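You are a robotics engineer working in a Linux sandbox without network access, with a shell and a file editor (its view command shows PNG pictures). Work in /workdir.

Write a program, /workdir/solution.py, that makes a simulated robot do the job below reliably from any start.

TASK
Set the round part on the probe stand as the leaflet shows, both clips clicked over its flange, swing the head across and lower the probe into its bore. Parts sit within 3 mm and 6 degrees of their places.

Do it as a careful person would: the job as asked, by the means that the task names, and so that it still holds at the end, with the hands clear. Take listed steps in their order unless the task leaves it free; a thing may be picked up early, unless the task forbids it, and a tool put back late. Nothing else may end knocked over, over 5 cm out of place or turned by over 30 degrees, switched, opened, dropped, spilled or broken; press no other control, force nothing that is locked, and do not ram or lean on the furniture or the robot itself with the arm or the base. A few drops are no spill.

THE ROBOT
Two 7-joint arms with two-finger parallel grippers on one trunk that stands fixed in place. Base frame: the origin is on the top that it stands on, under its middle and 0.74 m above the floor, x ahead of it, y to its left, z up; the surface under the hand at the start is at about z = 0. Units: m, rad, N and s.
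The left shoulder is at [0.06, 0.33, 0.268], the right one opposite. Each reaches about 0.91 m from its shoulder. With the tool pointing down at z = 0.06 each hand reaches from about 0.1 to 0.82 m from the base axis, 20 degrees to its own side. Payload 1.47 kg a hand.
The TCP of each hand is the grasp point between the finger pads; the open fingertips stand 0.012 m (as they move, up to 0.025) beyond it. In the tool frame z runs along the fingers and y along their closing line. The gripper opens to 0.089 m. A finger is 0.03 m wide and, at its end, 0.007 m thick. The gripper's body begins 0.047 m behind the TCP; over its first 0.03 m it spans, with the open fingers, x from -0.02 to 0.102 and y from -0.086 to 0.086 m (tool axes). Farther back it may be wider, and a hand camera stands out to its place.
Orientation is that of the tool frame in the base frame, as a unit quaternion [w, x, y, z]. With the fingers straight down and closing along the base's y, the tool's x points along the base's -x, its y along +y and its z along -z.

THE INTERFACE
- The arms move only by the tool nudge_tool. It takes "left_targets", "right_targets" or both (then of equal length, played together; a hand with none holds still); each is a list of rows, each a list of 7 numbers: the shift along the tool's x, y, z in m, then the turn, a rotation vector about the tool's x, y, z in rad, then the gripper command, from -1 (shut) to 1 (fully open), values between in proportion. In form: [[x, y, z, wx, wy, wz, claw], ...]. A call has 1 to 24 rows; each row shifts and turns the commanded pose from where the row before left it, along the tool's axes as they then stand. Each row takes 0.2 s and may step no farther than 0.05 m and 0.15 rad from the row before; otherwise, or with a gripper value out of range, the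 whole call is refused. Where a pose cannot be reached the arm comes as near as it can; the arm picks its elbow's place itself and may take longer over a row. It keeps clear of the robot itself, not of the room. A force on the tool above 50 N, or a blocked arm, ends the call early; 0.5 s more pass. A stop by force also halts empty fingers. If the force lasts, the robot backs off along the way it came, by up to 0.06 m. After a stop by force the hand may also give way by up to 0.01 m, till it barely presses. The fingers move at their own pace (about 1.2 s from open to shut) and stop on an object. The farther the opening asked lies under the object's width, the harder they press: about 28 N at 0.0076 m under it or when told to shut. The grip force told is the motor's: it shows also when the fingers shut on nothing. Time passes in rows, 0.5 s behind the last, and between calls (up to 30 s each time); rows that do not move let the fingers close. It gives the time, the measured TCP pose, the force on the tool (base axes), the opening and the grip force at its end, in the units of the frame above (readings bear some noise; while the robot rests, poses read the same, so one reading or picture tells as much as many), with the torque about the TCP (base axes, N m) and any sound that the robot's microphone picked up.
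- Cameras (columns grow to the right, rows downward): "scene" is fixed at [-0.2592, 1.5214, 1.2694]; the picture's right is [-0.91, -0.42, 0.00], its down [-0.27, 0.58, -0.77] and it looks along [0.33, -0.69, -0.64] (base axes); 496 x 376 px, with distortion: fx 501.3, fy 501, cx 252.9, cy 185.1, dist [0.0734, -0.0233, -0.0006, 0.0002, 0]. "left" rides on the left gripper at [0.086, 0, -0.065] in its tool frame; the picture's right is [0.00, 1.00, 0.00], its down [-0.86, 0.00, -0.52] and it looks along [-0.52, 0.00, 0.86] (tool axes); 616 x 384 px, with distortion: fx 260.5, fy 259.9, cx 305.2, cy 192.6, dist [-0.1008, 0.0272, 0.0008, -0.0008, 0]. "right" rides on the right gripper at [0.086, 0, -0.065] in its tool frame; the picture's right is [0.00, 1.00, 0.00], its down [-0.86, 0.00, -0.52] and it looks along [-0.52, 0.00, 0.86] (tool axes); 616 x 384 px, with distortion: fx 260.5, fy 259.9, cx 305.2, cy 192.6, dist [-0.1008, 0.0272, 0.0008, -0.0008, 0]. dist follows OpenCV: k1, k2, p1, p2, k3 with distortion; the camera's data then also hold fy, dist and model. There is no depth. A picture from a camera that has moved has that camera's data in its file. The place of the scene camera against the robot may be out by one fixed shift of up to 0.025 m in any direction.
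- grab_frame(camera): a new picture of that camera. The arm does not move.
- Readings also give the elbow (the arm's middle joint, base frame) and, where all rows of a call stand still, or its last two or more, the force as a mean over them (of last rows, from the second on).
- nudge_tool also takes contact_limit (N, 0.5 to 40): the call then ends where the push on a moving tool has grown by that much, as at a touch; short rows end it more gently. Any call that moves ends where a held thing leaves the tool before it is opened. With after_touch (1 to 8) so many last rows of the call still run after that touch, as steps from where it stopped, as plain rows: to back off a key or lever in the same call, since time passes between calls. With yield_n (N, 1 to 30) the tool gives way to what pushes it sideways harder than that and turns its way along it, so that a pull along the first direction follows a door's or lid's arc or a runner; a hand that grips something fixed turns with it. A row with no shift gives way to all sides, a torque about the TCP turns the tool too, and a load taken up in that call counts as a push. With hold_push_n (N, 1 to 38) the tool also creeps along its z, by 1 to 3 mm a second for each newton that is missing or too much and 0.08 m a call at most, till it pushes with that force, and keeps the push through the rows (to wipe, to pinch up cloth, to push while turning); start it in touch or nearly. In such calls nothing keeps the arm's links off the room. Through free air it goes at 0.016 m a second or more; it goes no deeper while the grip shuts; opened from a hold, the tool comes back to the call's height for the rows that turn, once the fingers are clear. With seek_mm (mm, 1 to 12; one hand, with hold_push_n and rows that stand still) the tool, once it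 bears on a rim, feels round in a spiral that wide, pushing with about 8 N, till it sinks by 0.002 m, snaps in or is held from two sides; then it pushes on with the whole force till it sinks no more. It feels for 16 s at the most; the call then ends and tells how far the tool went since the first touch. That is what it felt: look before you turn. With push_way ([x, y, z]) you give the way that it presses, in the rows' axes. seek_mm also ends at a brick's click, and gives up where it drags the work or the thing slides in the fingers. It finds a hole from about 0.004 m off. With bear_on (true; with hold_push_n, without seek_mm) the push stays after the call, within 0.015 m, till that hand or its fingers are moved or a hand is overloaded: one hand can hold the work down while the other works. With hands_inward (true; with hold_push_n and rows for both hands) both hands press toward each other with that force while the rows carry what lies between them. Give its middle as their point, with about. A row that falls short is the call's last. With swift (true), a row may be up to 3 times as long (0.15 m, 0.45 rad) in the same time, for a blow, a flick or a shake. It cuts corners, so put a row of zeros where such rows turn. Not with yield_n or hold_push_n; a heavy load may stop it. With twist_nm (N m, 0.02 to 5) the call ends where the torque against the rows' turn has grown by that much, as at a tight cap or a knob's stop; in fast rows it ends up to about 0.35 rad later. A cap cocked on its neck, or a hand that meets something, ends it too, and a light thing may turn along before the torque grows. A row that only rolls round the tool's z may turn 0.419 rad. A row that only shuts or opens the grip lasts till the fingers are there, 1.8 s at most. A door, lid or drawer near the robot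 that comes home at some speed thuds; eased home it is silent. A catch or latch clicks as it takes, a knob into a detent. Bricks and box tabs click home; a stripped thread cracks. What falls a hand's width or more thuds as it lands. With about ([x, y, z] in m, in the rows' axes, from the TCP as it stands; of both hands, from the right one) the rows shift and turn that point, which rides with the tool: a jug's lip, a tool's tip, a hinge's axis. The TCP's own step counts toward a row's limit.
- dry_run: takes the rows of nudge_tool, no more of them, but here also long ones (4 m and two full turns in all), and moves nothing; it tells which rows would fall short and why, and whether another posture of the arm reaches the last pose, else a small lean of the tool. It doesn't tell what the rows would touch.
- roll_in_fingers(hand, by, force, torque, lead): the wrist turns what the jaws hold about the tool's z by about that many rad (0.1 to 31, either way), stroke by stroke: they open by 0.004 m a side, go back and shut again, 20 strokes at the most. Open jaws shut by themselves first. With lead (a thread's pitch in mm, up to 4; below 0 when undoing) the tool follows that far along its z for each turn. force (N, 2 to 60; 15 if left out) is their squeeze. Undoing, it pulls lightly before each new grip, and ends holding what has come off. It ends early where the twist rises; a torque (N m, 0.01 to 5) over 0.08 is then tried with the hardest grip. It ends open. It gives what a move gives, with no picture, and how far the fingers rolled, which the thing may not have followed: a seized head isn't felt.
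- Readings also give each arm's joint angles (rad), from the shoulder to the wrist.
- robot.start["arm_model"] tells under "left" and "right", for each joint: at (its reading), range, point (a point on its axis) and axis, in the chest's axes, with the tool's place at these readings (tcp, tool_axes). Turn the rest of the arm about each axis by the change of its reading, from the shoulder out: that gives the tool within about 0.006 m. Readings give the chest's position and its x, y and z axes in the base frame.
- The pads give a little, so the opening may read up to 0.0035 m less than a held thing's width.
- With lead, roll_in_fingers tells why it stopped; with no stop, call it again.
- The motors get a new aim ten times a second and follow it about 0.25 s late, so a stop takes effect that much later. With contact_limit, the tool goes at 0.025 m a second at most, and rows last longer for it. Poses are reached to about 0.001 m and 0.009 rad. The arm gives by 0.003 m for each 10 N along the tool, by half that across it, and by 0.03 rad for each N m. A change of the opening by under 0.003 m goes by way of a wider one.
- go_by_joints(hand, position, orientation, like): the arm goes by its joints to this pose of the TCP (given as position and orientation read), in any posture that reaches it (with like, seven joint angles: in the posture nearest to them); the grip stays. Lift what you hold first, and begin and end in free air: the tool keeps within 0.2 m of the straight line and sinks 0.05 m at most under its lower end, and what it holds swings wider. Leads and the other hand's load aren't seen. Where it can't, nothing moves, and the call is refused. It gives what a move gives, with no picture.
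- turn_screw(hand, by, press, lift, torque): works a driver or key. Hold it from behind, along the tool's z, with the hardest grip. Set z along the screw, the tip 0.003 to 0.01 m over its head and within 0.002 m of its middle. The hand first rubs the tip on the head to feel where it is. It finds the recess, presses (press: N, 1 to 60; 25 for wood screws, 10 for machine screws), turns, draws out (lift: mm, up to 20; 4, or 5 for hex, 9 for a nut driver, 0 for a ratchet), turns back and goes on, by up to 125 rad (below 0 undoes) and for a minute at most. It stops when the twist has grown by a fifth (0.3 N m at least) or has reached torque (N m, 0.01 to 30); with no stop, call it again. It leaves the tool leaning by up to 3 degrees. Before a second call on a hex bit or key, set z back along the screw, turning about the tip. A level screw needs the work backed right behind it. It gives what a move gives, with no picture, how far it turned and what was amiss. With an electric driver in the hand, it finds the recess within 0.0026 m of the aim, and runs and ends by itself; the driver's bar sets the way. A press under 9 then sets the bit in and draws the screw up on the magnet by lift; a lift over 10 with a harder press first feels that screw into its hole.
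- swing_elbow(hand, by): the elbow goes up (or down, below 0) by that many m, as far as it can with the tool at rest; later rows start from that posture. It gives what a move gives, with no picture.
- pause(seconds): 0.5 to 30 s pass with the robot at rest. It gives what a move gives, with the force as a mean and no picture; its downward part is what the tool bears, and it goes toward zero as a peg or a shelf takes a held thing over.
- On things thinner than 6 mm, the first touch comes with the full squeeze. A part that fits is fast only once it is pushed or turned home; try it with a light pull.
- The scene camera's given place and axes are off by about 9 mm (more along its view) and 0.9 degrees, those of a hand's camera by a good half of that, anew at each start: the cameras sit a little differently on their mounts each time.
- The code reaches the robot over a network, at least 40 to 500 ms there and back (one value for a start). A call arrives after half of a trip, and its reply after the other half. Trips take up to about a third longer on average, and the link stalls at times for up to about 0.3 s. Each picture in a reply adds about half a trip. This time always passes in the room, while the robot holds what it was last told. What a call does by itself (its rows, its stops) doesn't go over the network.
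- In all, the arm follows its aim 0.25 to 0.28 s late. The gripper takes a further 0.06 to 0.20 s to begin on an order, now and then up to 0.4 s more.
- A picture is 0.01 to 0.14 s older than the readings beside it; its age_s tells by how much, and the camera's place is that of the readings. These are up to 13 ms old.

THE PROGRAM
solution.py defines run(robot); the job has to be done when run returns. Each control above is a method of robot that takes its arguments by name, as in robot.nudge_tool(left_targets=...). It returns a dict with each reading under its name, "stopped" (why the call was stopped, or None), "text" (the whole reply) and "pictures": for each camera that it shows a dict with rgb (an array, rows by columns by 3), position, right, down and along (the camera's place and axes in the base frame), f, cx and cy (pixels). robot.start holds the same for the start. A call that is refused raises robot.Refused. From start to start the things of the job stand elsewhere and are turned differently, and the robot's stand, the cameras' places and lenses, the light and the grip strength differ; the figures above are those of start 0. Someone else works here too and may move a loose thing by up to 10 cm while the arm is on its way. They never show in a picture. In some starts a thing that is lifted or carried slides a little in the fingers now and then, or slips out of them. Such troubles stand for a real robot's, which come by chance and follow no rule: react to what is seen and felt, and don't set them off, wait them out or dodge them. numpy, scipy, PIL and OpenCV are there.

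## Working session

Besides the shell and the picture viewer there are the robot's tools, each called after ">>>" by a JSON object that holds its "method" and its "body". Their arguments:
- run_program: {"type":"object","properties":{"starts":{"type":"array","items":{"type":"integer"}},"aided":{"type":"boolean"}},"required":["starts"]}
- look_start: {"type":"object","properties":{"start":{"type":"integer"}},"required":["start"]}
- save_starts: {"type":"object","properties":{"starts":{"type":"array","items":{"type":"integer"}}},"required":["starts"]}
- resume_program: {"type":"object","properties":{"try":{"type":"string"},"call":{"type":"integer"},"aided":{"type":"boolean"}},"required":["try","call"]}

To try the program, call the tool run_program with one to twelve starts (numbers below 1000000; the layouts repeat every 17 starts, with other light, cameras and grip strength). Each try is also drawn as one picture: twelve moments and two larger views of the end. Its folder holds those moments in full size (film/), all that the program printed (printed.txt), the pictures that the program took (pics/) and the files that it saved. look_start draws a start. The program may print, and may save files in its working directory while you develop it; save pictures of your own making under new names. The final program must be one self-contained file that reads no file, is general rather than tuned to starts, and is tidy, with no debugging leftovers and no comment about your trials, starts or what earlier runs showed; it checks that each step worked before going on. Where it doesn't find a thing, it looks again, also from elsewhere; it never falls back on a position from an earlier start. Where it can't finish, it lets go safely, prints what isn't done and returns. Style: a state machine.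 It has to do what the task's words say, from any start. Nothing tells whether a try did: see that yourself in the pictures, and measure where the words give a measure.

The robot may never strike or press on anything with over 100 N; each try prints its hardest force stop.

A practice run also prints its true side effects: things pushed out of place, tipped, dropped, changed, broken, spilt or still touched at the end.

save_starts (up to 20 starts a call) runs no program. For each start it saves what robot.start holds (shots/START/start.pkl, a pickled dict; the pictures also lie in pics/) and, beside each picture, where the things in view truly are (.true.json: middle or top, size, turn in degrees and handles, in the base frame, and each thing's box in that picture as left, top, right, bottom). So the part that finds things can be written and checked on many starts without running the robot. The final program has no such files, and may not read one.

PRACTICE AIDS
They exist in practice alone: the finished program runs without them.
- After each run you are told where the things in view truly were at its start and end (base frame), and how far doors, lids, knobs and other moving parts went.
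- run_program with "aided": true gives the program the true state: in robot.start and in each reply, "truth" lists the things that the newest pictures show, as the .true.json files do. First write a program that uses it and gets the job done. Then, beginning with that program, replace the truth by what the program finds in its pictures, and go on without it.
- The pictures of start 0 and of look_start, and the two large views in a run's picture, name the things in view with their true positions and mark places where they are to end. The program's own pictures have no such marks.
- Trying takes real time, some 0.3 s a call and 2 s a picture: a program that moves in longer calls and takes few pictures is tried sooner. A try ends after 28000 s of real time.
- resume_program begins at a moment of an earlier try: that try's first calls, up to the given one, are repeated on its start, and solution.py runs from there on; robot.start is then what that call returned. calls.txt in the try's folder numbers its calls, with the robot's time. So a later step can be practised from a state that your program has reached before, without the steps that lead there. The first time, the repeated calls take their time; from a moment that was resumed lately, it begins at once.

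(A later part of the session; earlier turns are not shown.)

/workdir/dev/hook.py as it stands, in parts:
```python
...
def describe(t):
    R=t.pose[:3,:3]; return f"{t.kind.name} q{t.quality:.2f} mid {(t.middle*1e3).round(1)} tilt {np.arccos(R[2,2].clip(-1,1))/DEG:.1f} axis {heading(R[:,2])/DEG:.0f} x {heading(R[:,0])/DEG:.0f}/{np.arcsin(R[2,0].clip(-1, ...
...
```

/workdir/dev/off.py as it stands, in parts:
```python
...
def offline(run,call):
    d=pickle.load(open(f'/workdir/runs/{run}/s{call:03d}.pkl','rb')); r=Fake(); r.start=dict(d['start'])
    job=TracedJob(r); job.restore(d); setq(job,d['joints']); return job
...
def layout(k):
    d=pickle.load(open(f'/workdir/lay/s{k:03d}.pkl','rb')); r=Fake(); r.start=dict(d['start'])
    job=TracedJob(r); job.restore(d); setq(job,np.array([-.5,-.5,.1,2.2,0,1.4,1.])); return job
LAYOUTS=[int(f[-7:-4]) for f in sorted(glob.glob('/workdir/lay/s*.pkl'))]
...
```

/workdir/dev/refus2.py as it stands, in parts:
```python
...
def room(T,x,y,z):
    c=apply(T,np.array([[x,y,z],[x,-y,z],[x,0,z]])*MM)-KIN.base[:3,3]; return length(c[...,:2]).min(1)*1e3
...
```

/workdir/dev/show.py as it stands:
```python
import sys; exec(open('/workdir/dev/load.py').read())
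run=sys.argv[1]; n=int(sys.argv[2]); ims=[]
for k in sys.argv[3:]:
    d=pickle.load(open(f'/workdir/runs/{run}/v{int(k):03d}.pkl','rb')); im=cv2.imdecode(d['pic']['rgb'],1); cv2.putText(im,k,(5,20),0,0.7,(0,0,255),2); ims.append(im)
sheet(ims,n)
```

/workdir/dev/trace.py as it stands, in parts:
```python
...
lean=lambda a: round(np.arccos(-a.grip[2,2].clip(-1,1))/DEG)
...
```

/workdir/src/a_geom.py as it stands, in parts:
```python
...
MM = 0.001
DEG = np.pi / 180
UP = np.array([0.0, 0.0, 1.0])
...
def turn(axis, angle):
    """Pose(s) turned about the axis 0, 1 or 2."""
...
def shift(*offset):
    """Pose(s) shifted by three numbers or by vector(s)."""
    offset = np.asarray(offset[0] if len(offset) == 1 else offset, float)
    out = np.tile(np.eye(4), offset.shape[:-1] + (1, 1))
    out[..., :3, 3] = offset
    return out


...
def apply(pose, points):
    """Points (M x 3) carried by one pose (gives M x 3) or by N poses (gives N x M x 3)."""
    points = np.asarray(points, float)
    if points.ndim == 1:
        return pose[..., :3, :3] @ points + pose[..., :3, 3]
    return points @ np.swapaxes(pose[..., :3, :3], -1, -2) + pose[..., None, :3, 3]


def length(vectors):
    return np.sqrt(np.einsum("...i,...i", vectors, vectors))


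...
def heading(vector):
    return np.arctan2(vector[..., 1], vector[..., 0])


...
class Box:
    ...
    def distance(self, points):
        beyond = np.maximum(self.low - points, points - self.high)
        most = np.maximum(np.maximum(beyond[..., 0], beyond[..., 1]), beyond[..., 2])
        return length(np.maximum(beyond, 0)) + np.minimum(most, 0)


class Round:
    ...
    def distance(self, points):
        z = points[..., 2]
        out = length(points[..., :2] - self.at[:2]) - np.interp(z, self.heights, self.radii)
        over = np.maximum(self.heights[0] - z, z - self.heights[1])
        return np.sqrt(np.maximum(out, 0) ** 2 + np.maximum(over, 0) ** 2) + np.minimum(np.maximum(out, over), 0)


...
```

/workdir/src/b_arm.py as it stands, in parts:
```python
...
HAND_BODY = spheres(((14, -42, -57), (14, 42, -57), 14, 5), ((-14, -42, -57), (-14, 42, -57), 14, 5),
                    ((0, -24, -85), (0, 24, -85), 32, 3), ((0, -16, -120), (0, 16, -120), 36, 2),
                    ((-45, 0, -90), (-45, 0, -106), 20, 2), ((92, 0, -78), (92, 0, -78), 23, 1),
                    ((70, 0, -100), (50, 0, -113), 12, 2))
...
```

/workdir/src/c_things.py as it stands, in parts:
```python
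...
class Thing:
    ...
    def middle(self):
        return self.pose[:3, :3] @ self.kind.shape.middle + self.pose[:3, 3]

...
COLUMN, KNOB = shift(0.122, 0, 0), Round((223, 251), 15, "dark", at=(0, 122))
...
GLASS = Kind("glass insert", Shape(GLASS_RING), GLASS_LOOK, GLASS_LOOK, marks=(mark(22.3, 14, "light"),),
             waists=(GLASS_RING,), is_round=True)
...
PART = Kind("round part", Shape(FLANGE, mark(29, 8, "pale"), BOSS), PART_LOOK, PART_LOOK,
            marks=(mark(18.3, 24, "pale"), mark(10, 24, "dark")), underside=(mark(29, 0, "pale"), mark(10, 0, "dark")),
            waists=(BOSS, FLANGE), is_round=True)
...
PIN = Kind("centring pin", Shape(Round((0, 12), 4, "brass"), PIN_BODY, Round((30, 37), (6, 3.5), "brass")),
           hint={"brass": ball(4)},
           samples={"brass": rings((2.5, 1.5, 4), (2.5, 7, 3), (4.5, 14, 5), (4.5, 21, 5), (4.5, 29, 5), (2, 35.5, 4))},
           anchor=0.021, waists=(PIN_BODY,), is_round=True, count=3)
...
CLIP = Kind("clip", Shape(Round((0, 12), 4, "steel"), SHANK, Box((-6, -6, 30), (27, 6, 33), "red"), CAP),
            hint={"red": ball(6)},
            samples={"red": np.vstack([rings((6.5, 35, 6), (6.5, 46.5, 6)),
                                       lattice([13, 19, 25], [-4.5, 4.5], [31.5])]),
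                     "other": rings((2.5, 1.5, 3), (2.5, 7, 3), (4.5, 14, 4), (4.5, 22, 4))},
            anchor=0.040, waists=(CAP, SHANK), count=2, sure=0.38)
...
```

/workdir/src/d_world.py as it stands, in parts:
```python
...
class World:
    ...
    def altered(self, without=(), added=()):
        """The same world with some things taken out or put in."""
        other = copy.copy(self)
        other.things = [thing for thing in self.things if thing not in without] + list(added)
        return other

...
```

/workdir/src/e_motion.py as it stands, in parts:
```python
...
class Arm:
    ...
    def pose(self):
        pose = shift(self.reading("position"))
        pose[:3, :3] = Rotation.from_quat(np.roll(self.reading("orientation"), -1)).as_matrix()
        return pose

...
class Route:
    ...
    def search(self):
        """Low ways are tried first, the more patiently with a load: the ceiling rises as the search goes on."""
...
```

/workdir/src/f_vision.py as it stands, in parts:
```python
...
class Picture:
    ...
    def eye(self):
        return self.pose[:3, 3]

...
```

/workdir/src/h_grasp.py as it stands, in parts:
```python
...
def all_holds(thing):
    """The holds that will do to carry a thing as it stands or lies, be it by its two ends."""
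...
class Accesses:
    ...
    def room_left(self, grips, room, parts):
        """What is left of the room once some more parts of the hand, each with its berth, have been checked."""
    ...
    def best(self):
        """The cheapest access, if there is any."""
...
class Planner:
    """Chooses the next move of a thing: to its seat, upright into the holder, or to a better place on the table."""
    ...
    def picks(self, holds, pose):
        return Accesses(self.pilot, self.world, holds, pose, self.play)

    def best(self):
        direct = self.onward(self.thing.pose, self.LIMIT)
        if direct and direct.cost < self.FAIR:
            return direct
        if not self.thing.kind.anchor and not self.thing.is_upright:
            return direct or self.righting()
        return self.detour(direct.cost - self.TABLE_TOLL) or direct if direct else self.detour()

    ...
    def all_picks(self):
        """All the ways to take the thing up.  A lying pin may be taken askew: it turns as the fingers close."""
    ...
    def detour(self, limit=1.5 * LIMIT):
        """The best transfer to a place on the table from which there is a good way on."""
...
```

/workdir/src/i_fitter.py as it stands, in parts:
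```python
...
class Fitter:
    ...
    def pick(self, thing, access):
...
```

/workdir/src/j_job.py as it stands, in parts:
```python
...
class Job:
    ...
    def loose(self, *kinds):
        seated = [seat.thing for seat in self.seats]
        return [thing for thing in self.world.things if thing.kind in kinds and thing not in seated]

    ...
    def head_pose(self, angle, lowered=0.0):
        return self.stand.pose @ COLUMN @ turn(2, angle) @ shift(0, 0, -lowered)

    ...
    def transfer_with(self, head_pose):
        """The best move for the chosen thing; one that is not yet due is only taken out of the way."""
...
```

```bash
cd /workdir; n=$(./lg 042_start114 | grep -B3 'does not keep' | grep -o '^[0-9]*' | tail -1); ./lg 042_start114 $((n-16)) $((n+2)) | cut -c1-220; ./lg 042_start121 | grep '^#' | grep -v 'load' | grep -B8 -A12 'left clip does not' | cut -c1-150; ls runs/042_start114/s*.pkl | tail -5
```

```text
339 t611.1 go -> [479.3 354.3 85.5] F [0.2, 0.3, -0.7] gap 20.0 0.1 [-0.1 0. 0.1 2.5 -0.2 0.5 -2.4] POSTURE [ 0.5 0. -0.5 2.5 -0.2 0.5 -2.4]
340 t612.8 go -> [479.3 354.3 85.5] F [0.2, -0.5, 1.2] gap 20.0 0.0 [-0.1 0. 0.1 2.5 -0.2 0.5 -2.4] POSTURE [ 0.5 0. -0.5 2.5 -0.2 0.5 -2.4]
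341 t614.4 go -> [479.3 354.3 85.5] F [0.2, 0.2, -0.6] gap 20.0 0.0 [-0.1 0. 0.1 2.5 -0.2 0.5 -2.4] POSTURE [ 0.5 0. -0.5 2.5 -0.2 0.5 -2.4]
342 t616.1 go -> [479.3 354.3 85.5] F [0.3, -0.2, 1.0] gap 20.0 0.0 [-0.1 0. 0.1 2.5 -0.2 0.5 -2.4] POSTURE [ 0.5 0. -0.5 2.5 -0.2 0.5 -2.4]
343 t617.7 go -> [479.3 354.3 85.5] F [-0.5, 0.1, -0.4] gap 20.0 0.1 [-0.1 0. 0.1 2.5 -0.2 0.5 -2.4] POSTURE [ 0.5 0. -0.5 2.5 -0.2 0.5 -2.4]
344 t619.4 go -> [479.3 354.3 85.5] F [0.0, 0.1, -0.2] gap 20.0 0.1 [-0.1 0. 0.1 2.5 -0.2 0.5 -2.4] POSTURE [ 0.5 0. -0.5 2.5 -0.2 0.5 -2.4]
345 t621.1 go -> [479.3 354.3 85.5] F [-0.3, -0.4, -0.1] gap 20.0 0.2 [-0.1 0. 0.1 2.5 -0.2 0.5 -2.4] POSTURE [ 0.5 0. -0.5 2.5 -0.2 0.5 -2.4]
346 t622.8 go -> [479.3 354.3 85.5] F [0.4, 0.0, 0.5] gap 20.0 0.1 [-0.1 0. 0.1 2.5 -0.2 0.5 -2.4] POSTURE [ 0.5 0. -0.5 2.5 -0.2 0.5 -2.4]
347 t624.4 go -> [479.3 354.3 85.5] F [-0.1, 0.3, -0.6] gap 20.0 0.0 [-0.1 0. 0.1 2.5 -0.2 0.5 -2.4] POSTURE [ 0.5 0. -0.5 2.5 -0.2 0.5 -2.4]
348 t626.1 go -> [479.3 354.3 85.5] F [-0.3, 0.1, -0.6] gap 20.0 0.0 [-0.1 0. 0.1 2.5 -0.2 0.5 -2.4] POSTURE [ 0.5 0. -0.5 2.5 -0.2 0.5 -2.4]
349 t627.7 go -> [479.3 354.3 85.5] F [-1.0, -0.3, -0.2] gap 20.0 0.1 [-0.1 0. 0.1 2.5 -0.2 0.5 -2.4] POSTURE [ 0.5 0. -0.5 2.5 -0.2 0.5 -2.4]
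350 t629.4 go -> [479.3 354.3 85.5] F [0.4, 0.0, 0.3] gap 20.0 0.1 [-0.1 0. 0.1 2.5 -0.2 0.5 -2.4] POSTURE [ 0.5 0. -0.5 2.5 -0.2 0.5 -2.4]
351 t631.1 go -> [479.3 354.3 85.5] F [0.5, 0.7, 0.0] gap 20.0 0.0 [-0.1 0. 0.1 2.5 -0.2 0.5 -2.4] POSTURE [ 0.5 0. -0.5 2.5 -0.2 0.5 -2.4]
352 t632.7 go -> [479.3 354.3 85.5] F [0.1, -1.1, -1.2] gap 20.0 0.1 [-0.1 0. 0.1 2.5 -0.2 0.5 -2.4] POSTURE [ 0.5 0. -0.5 2.5 -0.2 0.5 -2.4]
353 t634.4 go -> [479.3 354.3 85.5] F [-0.9, -0.4, 0.6] gap 20.0 0.0 [-0.1 0. 0.1 2.5 -0.2 0.5 -2.4] POSTURE [ 0.5 0. -0.5 2.5 -0.2 0.5 -2.4]
354 t636.1 go -> [479.3 354.3 85.5] F [0.4, 0.5, -0.2] gap 20.0 0.0 [-0.1 0. 0.1 2.5 -0.2 0.5 -2.4] POSTURE [ 0.5 0. -0.5 2.5 -0.2 0.5 -2.4]
355 t637.7 go -> [479.3 354.3 85.5] F [-0.8, 0.4, 0.2] gap 20.0 0.0 [-0.1 0. 0.1 2.5 -0.2 0.5 -2.4] POSTURE [ 0.5 0. -0.5 2.5 -0.2 0.5 -2.4]
# SETBACK the arm does not keep to its route
# STATE recover call 355
# STATE choose call 355
# STATE inspect_holder call 355
356 t640.5 go -> [380. 266.2 131.2] F [-0.2, -0.2, 0.6] gap 20.0 0.0 [ 0.2 -0.4 0.1 2.7 -0.2 0.7 -1.8]
357 t642.2 go -> [267.2 235.3 142.4] F [0.8, 0.0, 0.5] gap 20.0 0.1 [ 0.5 -0.8 0.1 2.9 -0.1 1. -1.2]
# STATE inspect call 505
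# clip q0.62 mid [241.4 103.2 32. ] tilt 0.0 axis 0 x 72/0
# STATE plan call 515
# plan the left clip [264. 368.] 2.4 lean 10 10 width 16.0 lift [ 0. 0. 45.] at [10. 0. 60.4]
# STATE pick call 515
# STATE put call 523
# height 0.2 -> 0.2 lim 4.0 off [0.4 0.6]
# STATE check call 535
# SETBACK the left clip does not sit as it should
# check the left clip 0.53 [-0.4 -0.3 -0. 0. 0. 7.9]
# STATE recover call 567
# STATE choose call 567
# STATE inspect call 567
# clip q0.57 mid [264.6 359.2 52. ] tilt 0.0 axis 0 x -83/0
# STATE plan call 584
# STATE adjust call 584
# STATE check call 598
# check the left clip 0.46 [ 0.4 -0.5 0. 0. 0. 1.8]
# STATE choose call 618
# STATE inspect_holder call 618
# holder q0.74 mid [268.3 139.9 10. ] tilt 0.0 axis 0 x -0/0
runs/042_start114/s493.pkl
runs/042_start114/s501.pkl
runs/042_start114/s514.pkl
runs/042_start114/s522.pkl
runs/042_start114/s534.pkl
```

```bash
cd /workdir; cat dev/why.py; cat > t.py <<'E'
import glob,re
for r in sorted(glob.glob('/workdir/runs/04[12]*')+glob.glob('/workdir/runs/03[78]*')):
    L=open(r+'/log.txt').read().split('\n'); lean=None
    for i,l in enumerate(L):
        m=re.match(r'# plan the (left|right) clip.*lean (\d+) (\d+).*at (.*)',l)
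        if m: lean=(m[1],m[3],m[4])
        if re.search(r'nudge1 \[0. 0. 0.\] c-0\.',l) and any('snap' in x for x in L[i-5:i]):
            prev=[x for x in L[i-4:i] if not x.startswith('#')][-1]
            print(r[-12:],*lean,re.search(r'F (\[.*?\])',prev)[1],'press' if 'hold_push' in prev else '','POP' if any('pop' in x for x in L[i:i+2]) else '')
E
python t.py | awk '{print}' | sort -k3,3n | cut -c1-120
```

```text
exec(open('/workdir/dev/off.py').read())
def why(job,kind,at,play=2.5*MM,w=0,n_show=4):
    thing=min(job.loose(kind),key=lambda t:length(t.middle[:2]*1e3-at)); world=job.world.altered([thing]); holds=holds_round(thing,kind.waists[w],90 if thing.is_upright else 180)
    A=Accesses(job.pilot,world,holds,thing.pose,play); print('==',describe(thing))
    f=lambda m: f"{len({(s,A.holds.tilts[h]) for s,h in zip(*np.nonzero(m))})}"
    m0=A.room>0; s='tips '+f(m0)
    r=A.room_left(A.grips,A.room,((A.opened,MM),(A.shut,MM))); s+=' fingers '+f(r>0)
    body=np.full(r.shape,-1.); body[r>0]=A.world.clearance(apply(A.grips[r>0],HAND_BODY[:,:3]),HAND_BODY[:,3]); s+=' body '+f(body>4*MM)+' body0 '+f(body>0)
    G={}
    for sp,h in zip(*np.nonzero(body>-8*MM)):
        if (sp,A.holds.tilts[h]) not in G or body[sp,h]>body[sp,G[sp,A.holds.tilts[h]]]: G[sp,A.holds.tilts[h]]=h
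    ex=[]
    for (sp,t),h in G.items():
        q=KIN.postures(A.grips[sp,h])
        if len(q):
            nat=job.pilot.is_natural(q); w_,own=job.pilot.link_rooms(KIN.frames(q),hand_spheres(A.opening)); w_=w_-0.012
            g=(sp,(A.holds.tilts==t)&np.isfinite(A.costs[sp])); way=np.isfinite(A.way_costs(g)).any(); hr=KIN.hand_room(A.grips[sp,h][None],A.hand)[0]
            sc=np.minimum(own,w_)-0.02*~nat; i=sc.argmax(); z=A.grips[sp,h,:3,2]
            cs=apply(A.grips[sp,h],HAND_BODY[:,:3]); j=(A.world.distance(cs)-HAND_BODY[:,3]).argmin(); who=min([(t_.distance(cs[j:j+1])[0],t_.kind.name) for t_ in A.world.things]+[(A.world.clutter.distance(cs[j:j+1])[0],'clutter')])[1]
            ex.append((min(sc[i],body[sp,h]-4*MM),f"lean {np.arccos(-z[2].clip(-1,1))/DEG:.0f} toward {heading(z)/DEG:.0f} cam {'up' if A.grips[sp,h,2,0]>0 else 'down'} body {body[sp,h]*1e3:.0f} ({j} {who}) roll {np.arcsin(A.grips[sp,h,2,1])/DEG:.0f} hand {hr*1e3:.0f} own {own[i]*1e3:.0f} links {w_[i]*1e3:.0f} nat {nat[i]} way {way} room {r[sp,h]*1e3:.1f} q {q[i].round(1)}"))
    print(s)
    for _,e in sorted(ex,reverse=True)[:n_show]: print('   ',e)
if __name__=='__main__':
    for k,kind,at in [(1,PART,(413,451)),(6,PART,(354,500)),(0,PIN,(81,405)),(0,PIN,(161,370))]: why(layout(k),kind,at,n_show=7)
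/037_start66 right 0 [ 0. -0. 61.] [-3.4, -6.3, 5.1] press 
/038_start76 left 0 [ 0.  0. 61.] [-0.5, -0.6, 0.5] press 
/038_start85 right 0 [ 0.  0. 61.] [0.2, 0.4, 0.2]  
041_start106 right 0 [ 0.   0.  62.5] [-4.0, -1.6, 5.0] press 
041_start107 right 0 [ 0.  0. 61.] [0.8, 0.4, 1.0] press 
041_start109 left 0 [ 0. -0. 61.] [1.4, -0.6, 0.1] press 
041_start112 right 0 [ 0.   0.  62.5] [-0.2, 0.6, -0.2] press 
042_start117 left 0 [ 0.  -0.  62.5] [0.3, -3.1, 6.9] press 
042_start119 right 0 [ 0.   0.  62.5] [-4.3, 1.9, 6.5] press 
042_start121 right 0 [ 0.  0. 61.] [-3.0, -0.3, 5.7] press 
/037_start56 left 10 [-10.   -0.   61.9] [0.3, 1.8, 3.1] press 
/037_start56 right 10 [-7.  -0.  60.4] [-0.6, 0.3, 3.3] press 
/037_start63 left 10 [ 7.   0.  61.9] [-2.6, -3.5, 4.1] press 
/037_start63 left 10 [ 7.   0.  61.9] [-2.6, 3.1, 0.1]  
/037_start63 right 10 [ 7.   0.  61.9] [-2.0, -0.8, 4.0] press 
/037_start67 right 10 [-7.   0.  61.9] [0.3, -0.5, -0.4]  
/038_start76 right 10 [-7.  -0.  60.4] [1.0, -0.1, 0.5] press 
/038_start82 left 10 [10.   0.  60.4] [1.8, 0.4, 0.1] press 
/038_start82 right 10 [ 7.   0.  60.4] [-4.2, -3.0, 3.4] press 
/038_start85 right 10 [-7.  -0.  60.4] [1.9, 0.2, 0.6]  POP
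041_start102 left 10 [-13.    0.   61.9] [3.1, -3.7, 6.0] press 
041_start103 left 10 [-16.   -0.   61.9] [-0.7, 1.2, -1.0]  POP
041_start103 left 10 [10.   0.  60.4] [1.9, -2.9, 0.2]  POP
041_start103 right 10 [ 7.   0.  60.4] [-4.5, -5.3, 3.1] press 
041_start104 left 10 [-10.   -0.   61.9] [2.2, -5.9, 2.6] press 
041_start104 right 10 [ 7.   0.  60.4] [-4.4, -2.8, 5.7] press 
041_start105 left 10 [16.  -0.  60.4] [-1.8, -1.2, 6.2] press 
041_start105 right 10 [ 7.   0.  61.9] [-2.9, -0.6, -1.2]  
041_start107 left 10 [-10.   -0.   61.9] [0.6, 1.4, -3.5]  
041_start109 right 10 [ 7.   0.  60.4] [-0.2, 0.3, 0.1] press 
041_start110 right 10 [ 7.   0.  60.4] [4.7, 0.9, 0.6] press 
041_start111 right 10 [-7.  -0.  60.4] [-2.9, -2.3, 4.6] press 
042_start116 right 10 [ 7.   0.  60.4] [-1.8, -0.5, 8.3] press 
042_start117 right 10 [ 7.   0.  60.4] [-4.9, -2.5, 7.4] press 
042_start118 right 10 [-7.   0.  61.9] [-1.3, 3.9, 5.5] press 
042_start120 left 10 [13.   0.  60.4] [-5.9, 0.7, 6.7] press 
042_start120 right 10 [ 7.   0.  60.4] [-6.6, 2.6, 7.8] press 
042_start121 left 10 [10.   0.  60.4] [-4.6, -1.3, 10.3] press 
042_start122 left 10 [16.  -0.  60.4] [-2.3, -1.1, 7.5] press 
042_start122 right 10 [ 7.   0.  61.9] [-3.5, 4.4, 6.0] press 
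042_start124 left 10 [-10.   -0.   61.9] [-3.2, -0.8, 6.9] press 
042_start124 right 10 [ 7.   0.  60.4] [-1.6, 1.8, 5.6] press 
042_start125 right 10 [ 7.   0.  61.9] [-1.3, -0.2, 7.3] press 
/037_start62 right 20 [13.9 -0.  46.6] [-2.4, -2.3, 7.1] press 
/037_start66 left 20 [16.9 -0.  60.1] [0.2, -4.8, 6.8] press 
/038_start81 left 20 [13.9  0.  60.1] [-2.6, -2.3, 4.5] press 
/038_start81 right 20 [13.9 -0.  60.1] [-4.7, -2.7, 7.0] press 
/038_start85 left 20 [16.9 -0.  60.1] [1.0, -1.7, 8.0] press 
041_start102 right 20 [16.9 -0.  60.1] [-1.6, 0.6, 3.4] press 
041_start108 right 20 [-7.9 -0.  60.1] [0.7, 0.3, 0.3]  
041_start113 right 20 [13.9 -0.  48.1] [0.0, -0.6, 0.6]  
042_start115 left 20 [13.9  0.  60.1] [1.5, -3.0, 6.7] press 
042_start115 right 20 [16.9 -0.  60.1] [-3.5, 3.6, 7.9] press 
042_start117 left 20 [-13.9   0.   43.6] [-6.6, -3.9, 7.4] press POP
042_start118 left 20 [ 7.9 -0.  60.1] [-0.2, 0.1, 6.0] press 
042_start119 left 20 [16.9 -0.  60.1] [-2.0, -0.7, 5.3] press 
042_start119 right 20 [10.9 -0.  60.1] [-1.9, -1.1, 6.1] press POP
042_start123 right 20 [16.9 -0.  60.1] [-6.2, -1.0, 7.6] press 
042_start125 left 20 [-10.9  -0.   60.1] [3.2, -4.0, 4.7] press 
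041_start112 left 30 [11.2 -0.  58.6] [1.9, -1.4, 3.7] press 
042_start116 left 30 [32.3 -0.  55.6] [-0.6, 4.3, 5.8] press 
041_start103 left 40 [-38.   0.  53.] [0.1, 0.4, 6.5] press 
/038_start76 left 80 [-51.9  -0.   29. ] [-2.6, -1.7, 4.3] press POP
/037_start62 left 90 [-52.5  -0.   20.5] [-0.3, -0.5, -3.5]  
/037_start67 left 90 [-52.5  -0.   20.5] [2.4, 2.5, 0.2] press 
041_start106 left 90 [-52.5   0.   20.5] [-3.0, -1.7, 3.0] press 
041_start108 left 90 [-52.5   0.   20.5] [-2.6, -1.5, 4.7] press 
041_start110 left 90 [-52.5  -0.   20.5] [0.9, 3.5, 0.7] press 
041_start111 left 90 [-52.5   0.   22. ] [-0.1, 0.2, -0.7]  
041_start113 left 90 [-52.5   0.   20.5] [2.4, 2.3, 4.6] press 
042_start123 left 90 [-52.5  -0.   20.5] [-0.7, 0.4, 7.5] press 
```

```bash
cd /workdir; export OMP_NUM_THREADS=1; grep -B1 'heard:.*pop' runs/0[34]*/log.txt | grep pop | grep -v 'nudge1 \[0. 0. 0.\] c-0' | cut -c1-250; cat > t.py <<'E'
exec(open('/workdir/dev/off.py').read())
job=offline('042_start114',534); thing=job.target; print(describe(thing),[describe(t) for t in job.world.things[4:]])
job.seat=job.seats[3]
for play in (4*MM,2.5*MM):
    pl=Planner(job.pilot,thing,job.seat,play)
    for holds in all_holds(thing):
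        A=pl.picks(holds,thing.pose); n0=np.isfinite(A.costs).sum(); b=A.best(); print(play,holds.width,holds.poses.shape,n0,b and (lean(b),b.lift.round(3),A.costs.min()))
    print([len(pl.all_picks())], pl.detour())
h=all_holds(thing)[-1]; A=pl.picks(h,thing.pose)
ok=A.room>0; print(ok.sum()); r=A.room_left(A.grips,A.room,((A.opened,MM),(A.shut,MM))); print((r>0).sum()); r2=A.room_left(A.grips,r,((HAND_BODY,4*MM),)); print((r2>0).sum())
print(job.world.clutter.heights[76:86,100:110].round(3))
E
python t.py
```

```text
runs/037_start63/log.txt:419 t669.8 nudge1 [0. 0. 0.] c-1.00  -> [263.7 469.9  89.4] F [-0.2, -0.3, 0.3] gap 15.5 27.1 heard: pop
runs/038_start76/log.txt:382 t627.7 nudge8 [ -0.   -0.  -45.6] c-1.00 {'contact_limit': 13.0} -> [264.9 668.3 134.5] F [-0.1, -0.2, 0.6] gap 15.9 28.0 heard: pop
runs/038_start82/log.txt:468 t907.1 nudge12 [-0.5 -1.8  0.2] c-1.00 {'contact_limit': 13.0} -> [263.7 367.3  88.4] F [0.2, 2.3, 1.2] gap 16.1 25.8 heard: pop
runs/038_start85/log.txt:532 t948.9 nudge8 [ -0.    0.  -45.9] c-1.00 {'contact_limit': 13.0} -> [263.5 468.3 134.3] F [-0.7, -0.5, -0.4] gap 15.9 27.9 heard: pop
runs/041_start103/log.txt:684 t1132.1 nudge8 [  8.    0.  -45.3] c-1.00 {'contact_limit': 13.0} -> [258.  371.2 137.5] F [-0.1, 0.3, -0.3] gap 15.7 28.2 heard: pop
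runs/042_start117/log.txt:488 t796.1 nudge8 [  0.    0.  -45.2] c-1.00 {'contact_limit': 13.0} -> [263.7 569.6 135.8] F [0.0, -0.4, -0.8] gap 16.3 28.2 heard: pop
runs/042_start119/log.txt:725 t1365.5 nudge8 [  0.    0.  -45.6] c-1.00 {'contact_limit': 13.0} -> [263.6 468.1 136. ] F [-0.4, -0.1, -0.2] gap 15.8 27.9 heard: pop
centring pin q0.79 mid [245.  332.3   6. ] tilt 90.0 axis -4 x 86/27 ['holder q0.80 mid [267.7 240.   10. ] tilt 0.0 axis 0 x 0/0', 'glass insert q0.65 mid [262.8 417.6  42. ] tilt 0.0 axis 0 x 0/0', 'centring pin q0.81 mid [298.4 417.6  46.5] tilt 0.0 axis 0 x 0/0', 'centring pin q0.75 mid [237.6 442.7  46.5] tilt 0.0 axis 0 x 0/0', 'centring pin q0.79 mid [245.  332.3   6. ] tilt 90.0 axis -4 x 86/27', 'round part q0.73 mid [ 75.8 487.9  12. ] tilt 0.0 axis -14 x 168/0', 'clip q0.59 mid [185.8 273.4   8.1] tilt 90.4 axis 133 x 43/-0', 'clip q0.45 mid [139.2 458.7  13. ] tilt 48.2 axis -100 x -144/-39']
0.004 0.012 (32, 5470, 4, 4) 0 None
0.004 0.037 (2, 3888, 4, 4) 21 None
[0] None
0.0025 0.012 (32, 5470, 4, 4) 0 None
0.0025 0.037 (2, 3888, 4, 4) 21 None
[0] None
21
0
0
[[0. 0. 0. 0. 0. 0. 0. 0. 0. 0.]
 [0. 0. 0. 0. 0. 0. 0. 0. 0. 0.]
 [0. 0. 0. 0. 0. 0. 0. 0. 0. 0.]
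 [0. 0. 0. 0. 0. 0. 0. 0. 0. 0.]
 [0. 0. 0. 0. 0. 0. 0. 0. 0. 0.]
 [0. 0. 0. 0. 0. 0. 0. 0. 0. 0.]
 [0. 0. 0. 0. 0. 0. 0. 0. 0. 0.]
 [0. 0. 0. 0. 0. 0. 0. 0. 0. 0.]
 [0. 0. 0. 0. 0. 0. 0. 0. 0. 0.]
 [0. 0. 0. 0. 0. 0. 0. 0. 0. 0.]]
```

```bash
cd /workdir; for a in "042_start117 466 500" "042_start119 703 735" "038_start76 355 395" "038_start85 500 545" "041_start103 640 740" "037_start63 395 440" "038_start82 440 490"; do echo "== $a"; ./lg $a | grep 'heard' | cut -c1-200; done; grep -h 'heard' runs/04*/log.txt | grep -o 'heard: [a-z, ]*' | sort | uniq -c | sort -rn | head -20
```

```text
== 042_start117 466 500
466 t758.4 nudge11 [-6.8 0.3 18.3] c-1.00 {lim4.0} -> [263.8 566.5 73.9] F [-1.0, 1.0, -1.5] gap 15.6 28.2 heard: snap stopped in row 8 touch
468 t762.3 nudge1 [0. 0. 0.] c-0.50 -> [264. 566.7 73.9] F [-0.3, 0.1, 0.6] gap 21.8 0.1 heard: pop
486 t793.1 nudge1 [0. 0. 0.] c-1.00 -> [263.8 568.6 90.6] F [-0.9, -2.5, 1.2] gap 16.3 27.8 heard: snap
488 t796.1 nudge8 [ 0. 0. -45.2] c-1.00 {lim13.0} -> [263.7 569.6 135.8] F [0.0, -0.4, -0.8] gap 16.3 28.2 heard: pop
493 t802.8 nudge11 [ 0.5 -0.5 19.5] c-1.00 {lim4.0} -> [263.4 568. 90.6] F [1.1, 0.2, 0.0] gap 16.3 27.8 heard: snap stopped in row 9 touch
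== 042_start119 703 735
704 t1322.5 nudge8 [0. 0. 0.] c-1.00 {'hold_push_n': 6.0, } -> [269.4 458.6 87.4] F [-0.1, -1.3, 4.7] gap 15.5 27.8 heard: snap
706 t1326.6 nudge1 [0. 0. 0.] c-0.50 -> [269.2 458.6 87.2] F [0.6, 0.2, 0.2] gap 21.8 0.0 heard: pop
723 t1362.0 nudge1 [0. 0. 0.] c-1.00 -> [264.1 468.2 90.6] F [0.5, -1.6, 0.7] gap 15.8 28.0 heard: snap
725 t1365.5 nudge8 [ 0. 0. -45.6] c-1.00 {lim13.0} -> [263.6 468.1 136. ] F [-0.4, -0.1, -0.2] gap 15.8 27.9 heard: pop
731 t1374.8 nudge8 [0. 0. 0.] c-1.00 {'hold_push_n': 6.0, } -> [264. 467.9 90.3] F [-4.4, 2.8, 3.3] gap 15.8 28.0 heard: snap
== 038_start76 355 395
357 t581.2 nudge8 [0. 0. 0.] c-1.00 {'hold_push_n': 5.0, } -> [244.4 669.4 84.4] F [-2.6, -1.7, 4.3] gap 16.0 28.1 heard: snap
358 t582.8 nudge1 [0. 0. 0.] c-0.50 -> [244.4 669.4 84.2] F [0.3, 0.3, 0.5] gap 21.4 0.0 heard: pop
380 t624.7 nudge1 [0. 0. 0.] c-1.00 -> [264.2 668.7 88.9] F [-1.0, -0.6, 0.3] gap 15.9 28.1 heard: snap
382 t627.7 nudge8 [ -0. -0. -45.6] c-1.00 {lim13.0} -> [264.9 668.3 134.5] F [-0.1, -0.2, 0.6] gap 15.9 28.0 heard: pop
389 t638.2 nudge8 [0. 0. 0.] c-1.00 {'hold_push_n': 8.0, , 'seek_mm': 4} -> [263.8 668.9 88.4] F [-0.5, -0.6, 0.5] gap 15.9 27.3 went: [-0.0008, -0.0004, -0.0012] heard: snap SANK
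== 038_start85 500 545
512 t910.5 nudge11 [-2.8 -0.3 19.3] c-1.00 {lim4.0} -> [263.9 464.8 88.8] F [1.9, 0.2, 0.6] gap 16.2 27.6 heard: snap stopped in row 9 touch
513 t911.9 nudge1 [0. 0. 0.] c-0.50 -> [263. 465.1 89.7] F [0.1, -0.6, 0.8] gap 21.5 0.0 heard: pop
530 t945.6 nudge1 [0. 0. 0.] c-1.00 -> [263.4 468.1 89.4] F [2.2, -0.5, -0.6] gap 15.9 27.8 heard: snap
532 t948.9 nudge8 [ -0. 0. -45.9] c-1.00 {lim13.0} -> [263.5 468.3 134.3] F [-0.7, -0.5, -0.4] gap 15.9 27.9 heard: pop
537 t956.4 nudge11 [ 0.1 -0.3 19.5] c-1.00 {lim4.0} -> [263.9 468. 89.5] F [0.2, 0.4, 0.2] gap 15.9 27.8 heard: snap stopped in row 10 touch
== 041_start103 640 740
648 t1065.5 nudge11 [ 3.5 -0.1 19.2] c-1.00 {lim4.0} -> [264. 369.8 88. ] F [1.9, -2.9, 0.2] gap 16.2 28.1 heard: snap stopped in row 10 touch
649 t1066.6 nudge1 [0. 0. 0.] c-0.50 -> [263.5 370.9 89.2] F [0.5, -0.9, -0.2] gap 21.6 0.1 heard: pop
682 t1128.8 nudge1 [0. 0. 0.] c-1.00 -> [259. 371.5 91.9] F [0.7, -1.2, 0.1] gap 15.7 27.8 heard: snap
684 t1132.1 nudge8 [ 8. 0. -45.3] c-1.00 {lim13.0} -> [258. 371.2 137.5] F [-0.1, 0.3, -0.3] gap 15.7 28.2 heard: pop
689 t1139.0 nudge11 [-3.2 -0.3 19.2] c-1.00 {lim4.0} -> [259. 371.2 92.2] F [-0.7, 1.2, -1.0] gap 15.7 28.0 heard: snap stopped in row 8 touch
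690 t1140.3 nudge1 [0. 0. 0.] c-0.50 -> [259. 369.9 92.3] F [0.0, -0.7, 0.2] gap 21.5 0.1 heard: pop
732 t1217.4 nudge8 [0. 0. 0.] c-1.00 {'hold_push_n': 6.0, } -> [263.9 362.5 91.7] F [0.1, 0.4, 6.5] gap 16.0 27.5 heard: snap
== 037_start63 395 440
419 t669.8 nudge1 [0. 0. 0.] c-1.00 -> [263.7 469.9 89.4] F [-0.2, -0.3, 0.3] gap 15.5 27.1 heard: pop
420 t672.8 nudge12 [0.6 0.2 0.3] c-1.00 {lim13.0} -> [263.4 469.2 88.9] F [-2.6, 3.1, 0.1] gap 15.5 27.0 heard: snap
== 038_start82 440 490
468 t907.1 nudge12 [-0.5 -1.8 0.2] c-1.00 {lim13.0} -> [263.7 367.3 88.4] F [0.2, 2.3, 1.2] gap 16.1 25.8 heard: pop
469 t908.4 nudge1 [0. 0. 0.] c-0.50 -> [264.2 366.8 88.3] F [0.4, -0.2, 0.3] gap 21.5 0.0 heard: snap
     30 heard: snap
     23 heard: snap stopped in row 
     14 heard: click stopped in row 
     14 heard: click
      7 heard: pop
```

```bash
cd /workdir; export OMP_NUM_THREADS=1; cat > t.py <<'E'
exec(open('/workdir/dev/off.py').read())
job=offline('042_start114',534); thing=job.target
job.seat=job.seats[3]
pl=Planner(job.pilot,thing,job.seat,2.5*MM)
h=all_holds(thing)[-1]; A=pl.picks(h,thing.pose)
for s,k in zip(*np.nonzero(A.room>0)):
    g=A.grips[s,k]; out=[]
    for part in (A.opened,A.shut,HAND_BODY):
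        cs=apply(g,part[:,:3]); d=A.world.distance(cs)-part[:,3]; j=d.argmin()
        who=min([(t.distance(cs[j:j+1])[0],t.kind.name) for t in A.world.things]+[(A.world.clutter.distance(cs[j:j+1])[0],'clutter')])[1]
        out.append(f"{d[j]*1e3:.1f} {who} {(cs[j]*1e3).round()}")
    print((g[:3,3]*1e3).round(1),round(np.arcsin(g[1,2])/DEG),round(A.room[s,k]*1e3,1),out)
E
python t.py | cut -c1-200; python dev/show.py 042_start114 3 $(./lg 042_start114 | grep -o 'PIC v[0-9]*' | tail -3 | sed 's/PIC v0*//') 2>&1 | tail -1
```

```text
[244.4 324.3  27.5] -3 0.5 ['0.4 stand [221. 338.  16.]', '0.6 stand [223. 337.  16.]', '30.8 stand [204. 344.  84.]']
[244.4 324.2  26. ] -3 0.4 ['0.3 stand [221. 338.  21.]', '0.4 stand [223. 338.  20.]', '29.3 stand [204. 344.  82.]']
[244.7 328.1  28.6] -13 0.6 ['-1.8 stand [221. 341.  21.]', '-2.0 stand [224. 340.  21.]', '27.2 stand [226. 356.  81.]']
[244.6 327.8  27.1] -13 0.1 ['-2.3 stand [221. 340.  20.]', '-2.0 stand [223. 340.  19.]', '25.7 stand [226. 355.  80.]']
[245.  332.1  29. ] -22 1.5 ['-4.8 stand [214. 348.  44.]', '-4.9 stand [217. 348.  44.]', '22.2 stand [227. 368.  76.]']
[245.3 336.1  28.7] -32 0.4 ['-8.8 stand [215. 355.  41.]', '-9.2 stand [217. 354.  41.]', '6.4 centring pin [252. 422.  80.]']
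[245.1 333.6  30.3] -32 0.5 ['-7.2 stand [214. 352.  43.]', '-7.6 stand [217. 352.  42.]', '8.9 centring pin [252. 420.  82.]']
[245.4 337.8  29.7] -42 3.4 ['-10.8 stand [215. 358.  39.]', '-11.2 stand [217. 358.  39.]', '-5.3 centring pin [252. 431.  66.]']
[245.3 336.7  28.6] -42 1.3 ['-11.9 stand [215. 357.  38.]', '-12.3 stand [217. 357.  38.]', '-5.3 centring pin [252. 430.  64.]']
[245.7 341.8  28.4] -52 3.5 ['-15.4 stand [215. 364.  35.]', '-15.7 stand [218. 363.  34.]', '-21.3 glass insert [253. 440.  47.]']
[245.6 340.6  27.5] -52 1.7 ['-16.3 stand [215. 363.  34.]', '-16.6 stand [218. 362.  33.]', '-22.4 glass insert [253. 439.  46.]']
[246.  345.5  26.4] -62 2.9 ['-19.1 stand [279. 363.  29.]', '-18.9 stand [277. 363.  29.]', '-27.9 stand [254. 446.  28.]']
[245.9 344.2  25.7] -62 2.2 ['-18.4 stand [279. 362.  28.]', '-18.2 stand [277. 362.  28.]', '-27.2 stand [253. 445.  27.]']
[245.8 342.9  25. ] -62 1.0 ['-17.7 stand [279. 361.  28.]', '-17.5 stand [277. 361.  27.]', '-26.5 stand [253. 443.  27.]']
[245.1 333.6  30.3] -32 0.5 ['-7.2 stand [214. 352.  43.]', '-7.6 stand [217. 352.  42.]', '-16.5 stand [254. 453.  47.]']
[245.3 336.1  28.7] -32 0.4 ['-8.8 stand [215. 355.  41.]', '-9.2 stand [217. 354.  41.]', '-18.1 stand [254. 455.  45.]']
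[245.  332.1  29. ] -22 1.5 ['-4.8 stand [214. 348.  44.]', '-4.9 stand [217. 348.  44.]', '-10.0 centring pin [254. 447.  66.]']
[244.7 328.1  28.6] -13 0.6 ['-1.8 stand [221. 341.  21.]', '-2.0 stand [224. 340.  21.]', '1.0 centring pin [253. 435.  85.]']
[244.6 327.8  27.1] -13 0.1 ['-2.3 stand [221. 340.  20.]', '-2.0 stand [223. 340.  19.]', '-0.1 centring pin [253. 434.  83.]']
[244.4 324.3  27.5] -3 0.5 ['0.4 stand [221. 338.  16.]', '0.6 stand [223. 337.  16.]', '20.4 centring pin [252. 419. 101.]']
[244.4 324.2  26. ] -3 0.4 ['0.3 stand [221. 338.  21.]', '0.4 stand [223. 338.  20.]', '19.2 centring pin [252. 419. 100.]']
```

View /workdir/pics/a.png

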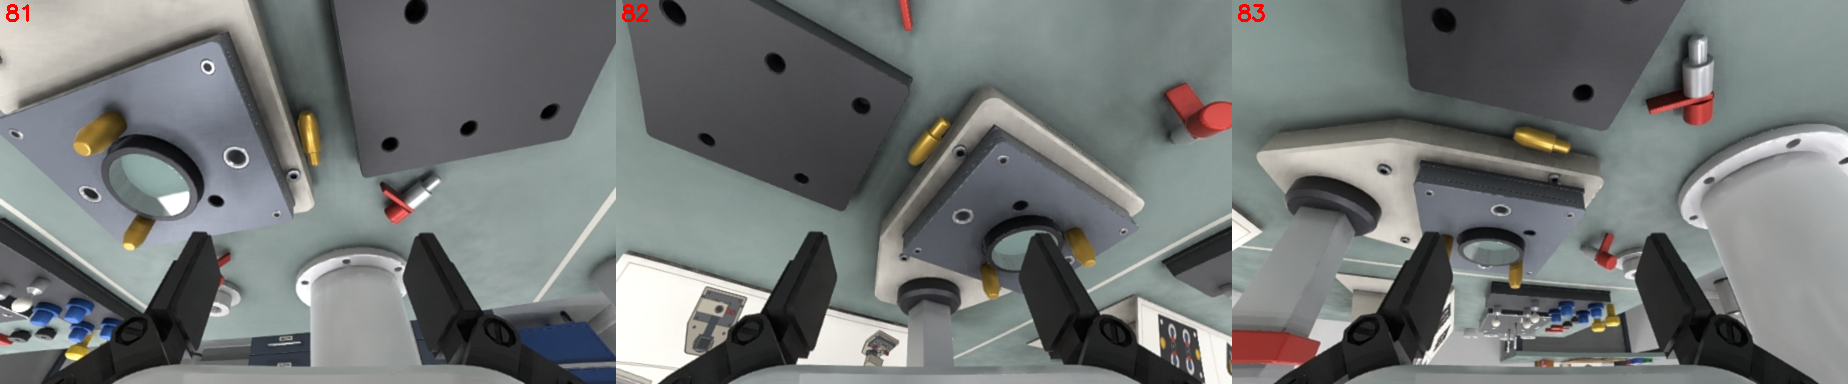

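```bash
cd /workdir; export OMP_NUM_THREADS=1; cat dev/drop.py; cat > dev/fallen.py <<'E'
exec(open('/workdir/dev/off.py').read())
import os
def lying(kind,rng):
    if kind is PIN: T=turn(1,np.pi/2)@turn(2,rng.uniform(0,6.28))
    elif kind is CLIP: T=turn(1,87.5*DEG)@turn(2,rng.choice([-1,1])*86*DEG)
    else: T=np.eye(4)
    T=turn(2,rng.uniform(0,6.28))@T@shift(-kind.shape.middle); return shift(0,0,-apply(T,kind.shape.vertices)[:,2].min())@T
def sample(n):
    rng=np.random.default_rng(n); job=layout(LAYOUTS[n%len(LAYOUTS)]); kind=[PIN,PIN,CLIP,CLIP,PIN,CLIP,GLASS,PART][n%8]
    things=job.loose(kind)
    if not things: return None
    i={GLASS:0,PIN:3,PART:4,CLIP:6}[kind]
    for s in job.seats[:i]:
        L=job.loose(s.kind)
        if L: s.thing=L[0]; L[0].pose=s.pose
    job.seat=job.seats[i]; t=job.target=job.loose(kind)[0]; w=job.world.altered([t]); a,b=t.middle*[1,1,0],job.seat.pose[:3,3]*[1,1,0]
    solid=lambda T: w.distance(apply(T,kind.shape.vertices)*[1,1,0]+0.007*UP).min()
    for _ in range(500):
        T=shift(a+(b-a)*rng.uniform(0,1)+rng.normal(size=3)*[.04,.04,0])@lying(kind,rng)
        if solid(T)>0 and w.distance((apply(T,kind.shape.middle))[None])[0]>0: break
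    if kind is PIN and rng.uniform()<0.7:
        d=np.cross(UP,T[:3,2])*rng.choice([-1,1])
        for _ in range(int(rng.uniform(0,120))):
            if solid(shift(d*MM)@T)>0.2*MM: T=shift(d*MM)@T; continue
            m=apply(T,kind.shape.middle); O=[shift(m+d*0.5*MM)@turn(2,s*2*DEG)@shift(-m)@T for s in(1,-1)]; O=max(O,key=solid)
            if solid(O)<0.2*MM: break
            T=O
    t.pose=T; return job,t,solid(T)
def plan(job):
    for ang in (0,40):
        tr=job.transfer_with(job.head_pose(ang*DEG))
        if tr or length((job.target.middle-apply(job.head.pose,KNOB.at))[:2])>0.14: return tr
if __name__=='__main__':
    for n in (range(int(sys.argv[1]),int(sys.argv[2]),2) if sys.argv[1]!='l' else map(int,sys.argv[2:])):
        s=sample(n)
        if not s: continue
        job,t,gap=s
        if gap>14*MM and length(t.middle[:2]-[.06,.33])>0.15: print(n,t.kind.name[:4],'open',flush=True); continue
        t0=time.process_time(); tr=plan(job); rel=(t.middle-job.stand.pose[:3,3])[:2]*1e3
        near=sorted([(o.distance(apply(t.pose,t.kind.shape.vertices)).min(),o.kind.name) for o in job.world.things if o is not t])[:2]
        print(n,t.kind.name[:4],f'{tr.cost:.1f} w{tr.pick.width*1e3:.0f}' if tr else 'NONE',(t.middle[:2]*1e3).round(),'rel',rel.round(),f'axis {heading(t.pose[:3,2])/DEG:.0f} gap {gap*1e3:.0f}',[(round(d*1e3),k) for d,k in near],f'{time.process_time()-t0:.0f}s',flush=True)
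E
(timeout 560 python dev/fallen.py 0 300 > p1.txt 2>&1 &) ; timeout 560 python dev/fallen.py 1 300 > p2.txt 2>&1; cat p1.txt p2.txt | awk '{k=$2; n[k]++; if($3=="NONE") f[k]++; if($3=="open") o[k]++} END{for(k in n) print k,n[k],"open",o[k],"none",f[k]}'; grep -h NONE p1.txt p2.txt | cut -c1-150
```

```text
# ---- dev: let flat things fall, to exercise the recovery
DROPS={GLASS.name:['mid','seat'],PART.name:['mid','seat','seat']}
_carry=Fitter.carry
def _dropping_carry(s,seat,access):
    todo=DROPS.get(s.thing.kind.name)
    if not todo: return _carry(s,seat,access)
    rng=np.random.default_rng(int(abs(s.arm.joints).sum()*1e4)); how=todo.pop(0)
    if how=='seat': s.pilot.travel(access.joints,s.loaded_hand()); v=0.006
    else:
        r=Route(s.pilot,access.joints,s.loaded_hand()); st=[s.arm.joints]+r.stops; k=rng.integers(len(st)-1); f=rng.uniform(.2,.8)
        for q in st[1:k+1]+[st[k]*(1-f)+st[k+1]*f]: s.pilot.take_leg(q)
        v=0.012
    a=rng.uniform(0,6.28); w=s.arm.aim[:3,:3].T@np.array([np.cos(a)*v,np.sin(a)*v,0.002])
    s.lookout.robot.note('DROP',s.thing.kind.name,how,(s.held_pose[:3,3]*1e3).round())
    s.arm.opening=s.width+0.012; s.arm.nudge([[*w,0,0,0]]*3); s.arm.nudge([[0]*6]*3); s.arm.grip(0)
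    JOB[0].setbacks=0
    s.check_hold()
    return _carry(s,seat,access)
Fitter.carry=_dropping_carry
JOB=[None]
_choose=Job.choose
def choose(s):
    JOB[0]=s
    if s.seats[4].thing: return None
    return _choose(s)
Job.choose=choose
clip 113 open 45 none 9
cent 113 open 34 none 17
glas 37 open 20 none 
roun 37 open 16 none 
60 cent NONE [148. 343.] rel [-116. -175.] axis -163 gap 6 [(6, 'pedestal'), (40, 'holder')] 3s
64 cent NONE [228. 428.] rel [-37. -90.] axis 30 gap 1 [(1, 'stand'), (11, 'holder')] 4s
76 cent NONE [278. 433.] rel [ 14. -85.] axis 12 gap 0 [(0, 'stand'), (28, 'holder')] 4s
92 cent NONE [196. 333.] rel [ -68. -184.] axis -73 gap 0 [(0, 'holder'), (65, 'pedestal')] 3s
140 cent NONE [197. 298.] rel [ -67. -219.] axis -103 gap 0 [(0, 'holder'), (71, 'pedestal')] 3s
172 cent NONE [192. 308.] rel [ -72. -210.] axis 113 gap 1 [(1, 'holder'), (58, 'pedestal')] 4s
176 cent NONE [106. 385.] rel [-158. -133.] axis 124 gap 0 [(0, 'pedestal'), (62, 'clip')] 4s
232 cent NONE [328. 405.] rel [  64. -213.] axis -82 gap 0 [(0, 'holder'), (80, 'centring pin')] 3s
244 cent NONE [306. 617.] rel [42. 99.] axis 81 gap 5 [(5, 'stand'), (68, 'glass insert')] 20s
256 cent NONE [166. 540.] rel [-99.  22.] axis 113 gap 0 [(0, 'round part'), (21, 'stand')] 6s
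272 cent NONE [261. 435.] rel [ -3. -83.] axis -8 gap 0 [(0, 'stand'), (23, 'holder')] 3s
5 clip NONE [194. 222.] rel [-70. -96.] axis 138 gap 2 [(2, 'stand'), (5, 'holder')] 6s
41 cent NONE [138. 360.] rel [-126. -158.] axis -50 gap 12 [(12, 'pedestal'), (70, 'clip')] 3s
65 cent NONE [415. 256.] rel [150. -62.] axis 179 gap 0 [(0, 'stand'), (80, 'centring pin')] 4s
75 clip NONE [167. 325.] rel [-97. -94.] axis 60 gap 6 [(6, 'stand'), (31, 'pedestal')] 4s
93 clip NONE [161. 298.] rel [-102.  -20.] axis 56 gap 15 [(15, 'stand'), (23, 'pedestal')] 4s
105 cent NONE [233. 386.] rel [ -31. -132.] axis -178 gap 0 [(0, 'holder'), (50, 'stand')] 4s
107 clip NONE [161. 333.] rel [-103.  -85.] axis 28 gap 11 [(11, 'stand'), (19, 'pedestal')] 5s
115 clip NONE [147. 279.] rel [-116. -140.] axis 42 gap 19 [(19, 'pedestal'), (50, 'holder')] 5s
141 clip NONE [166. 295.] rel [-97. -23.] axis 91 gap 13 [(13, 'stand'), (27, 'pedestal')] 4s
193 cent NONE [369. 240.] rel [104. -78.] axis 7 gap 4 [(4, 'stand'), (80, 'centring pin')] 3s
219 clip NONE [150. 324.] rel [-114.  -94.] axis 52 gap 16 [(16, 'pedestal'), (21, 'stand')] 4s
221 clip NONE [190. 218.] rel [-73. -99.] axis -44 gap 4 [(4, 'holder'), (5, 'stand')] 5s
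225 cent NONE [259. 195.] rel [  -5. -123.] axis -50 gap 0 [(0, 'holder'), (30, 'stand')] 4s
253 clip NONE [172. 275.] rel [-91. -43.] axis -103 gap 6 [(6, 'stand'), (45, 'pedestal')] 5s
289 cent NONE [504. 218.] rel [240. -99.] axis -101 gap 0 [(80, 'centring pin'), (80, 'centring pin')] 3s
```

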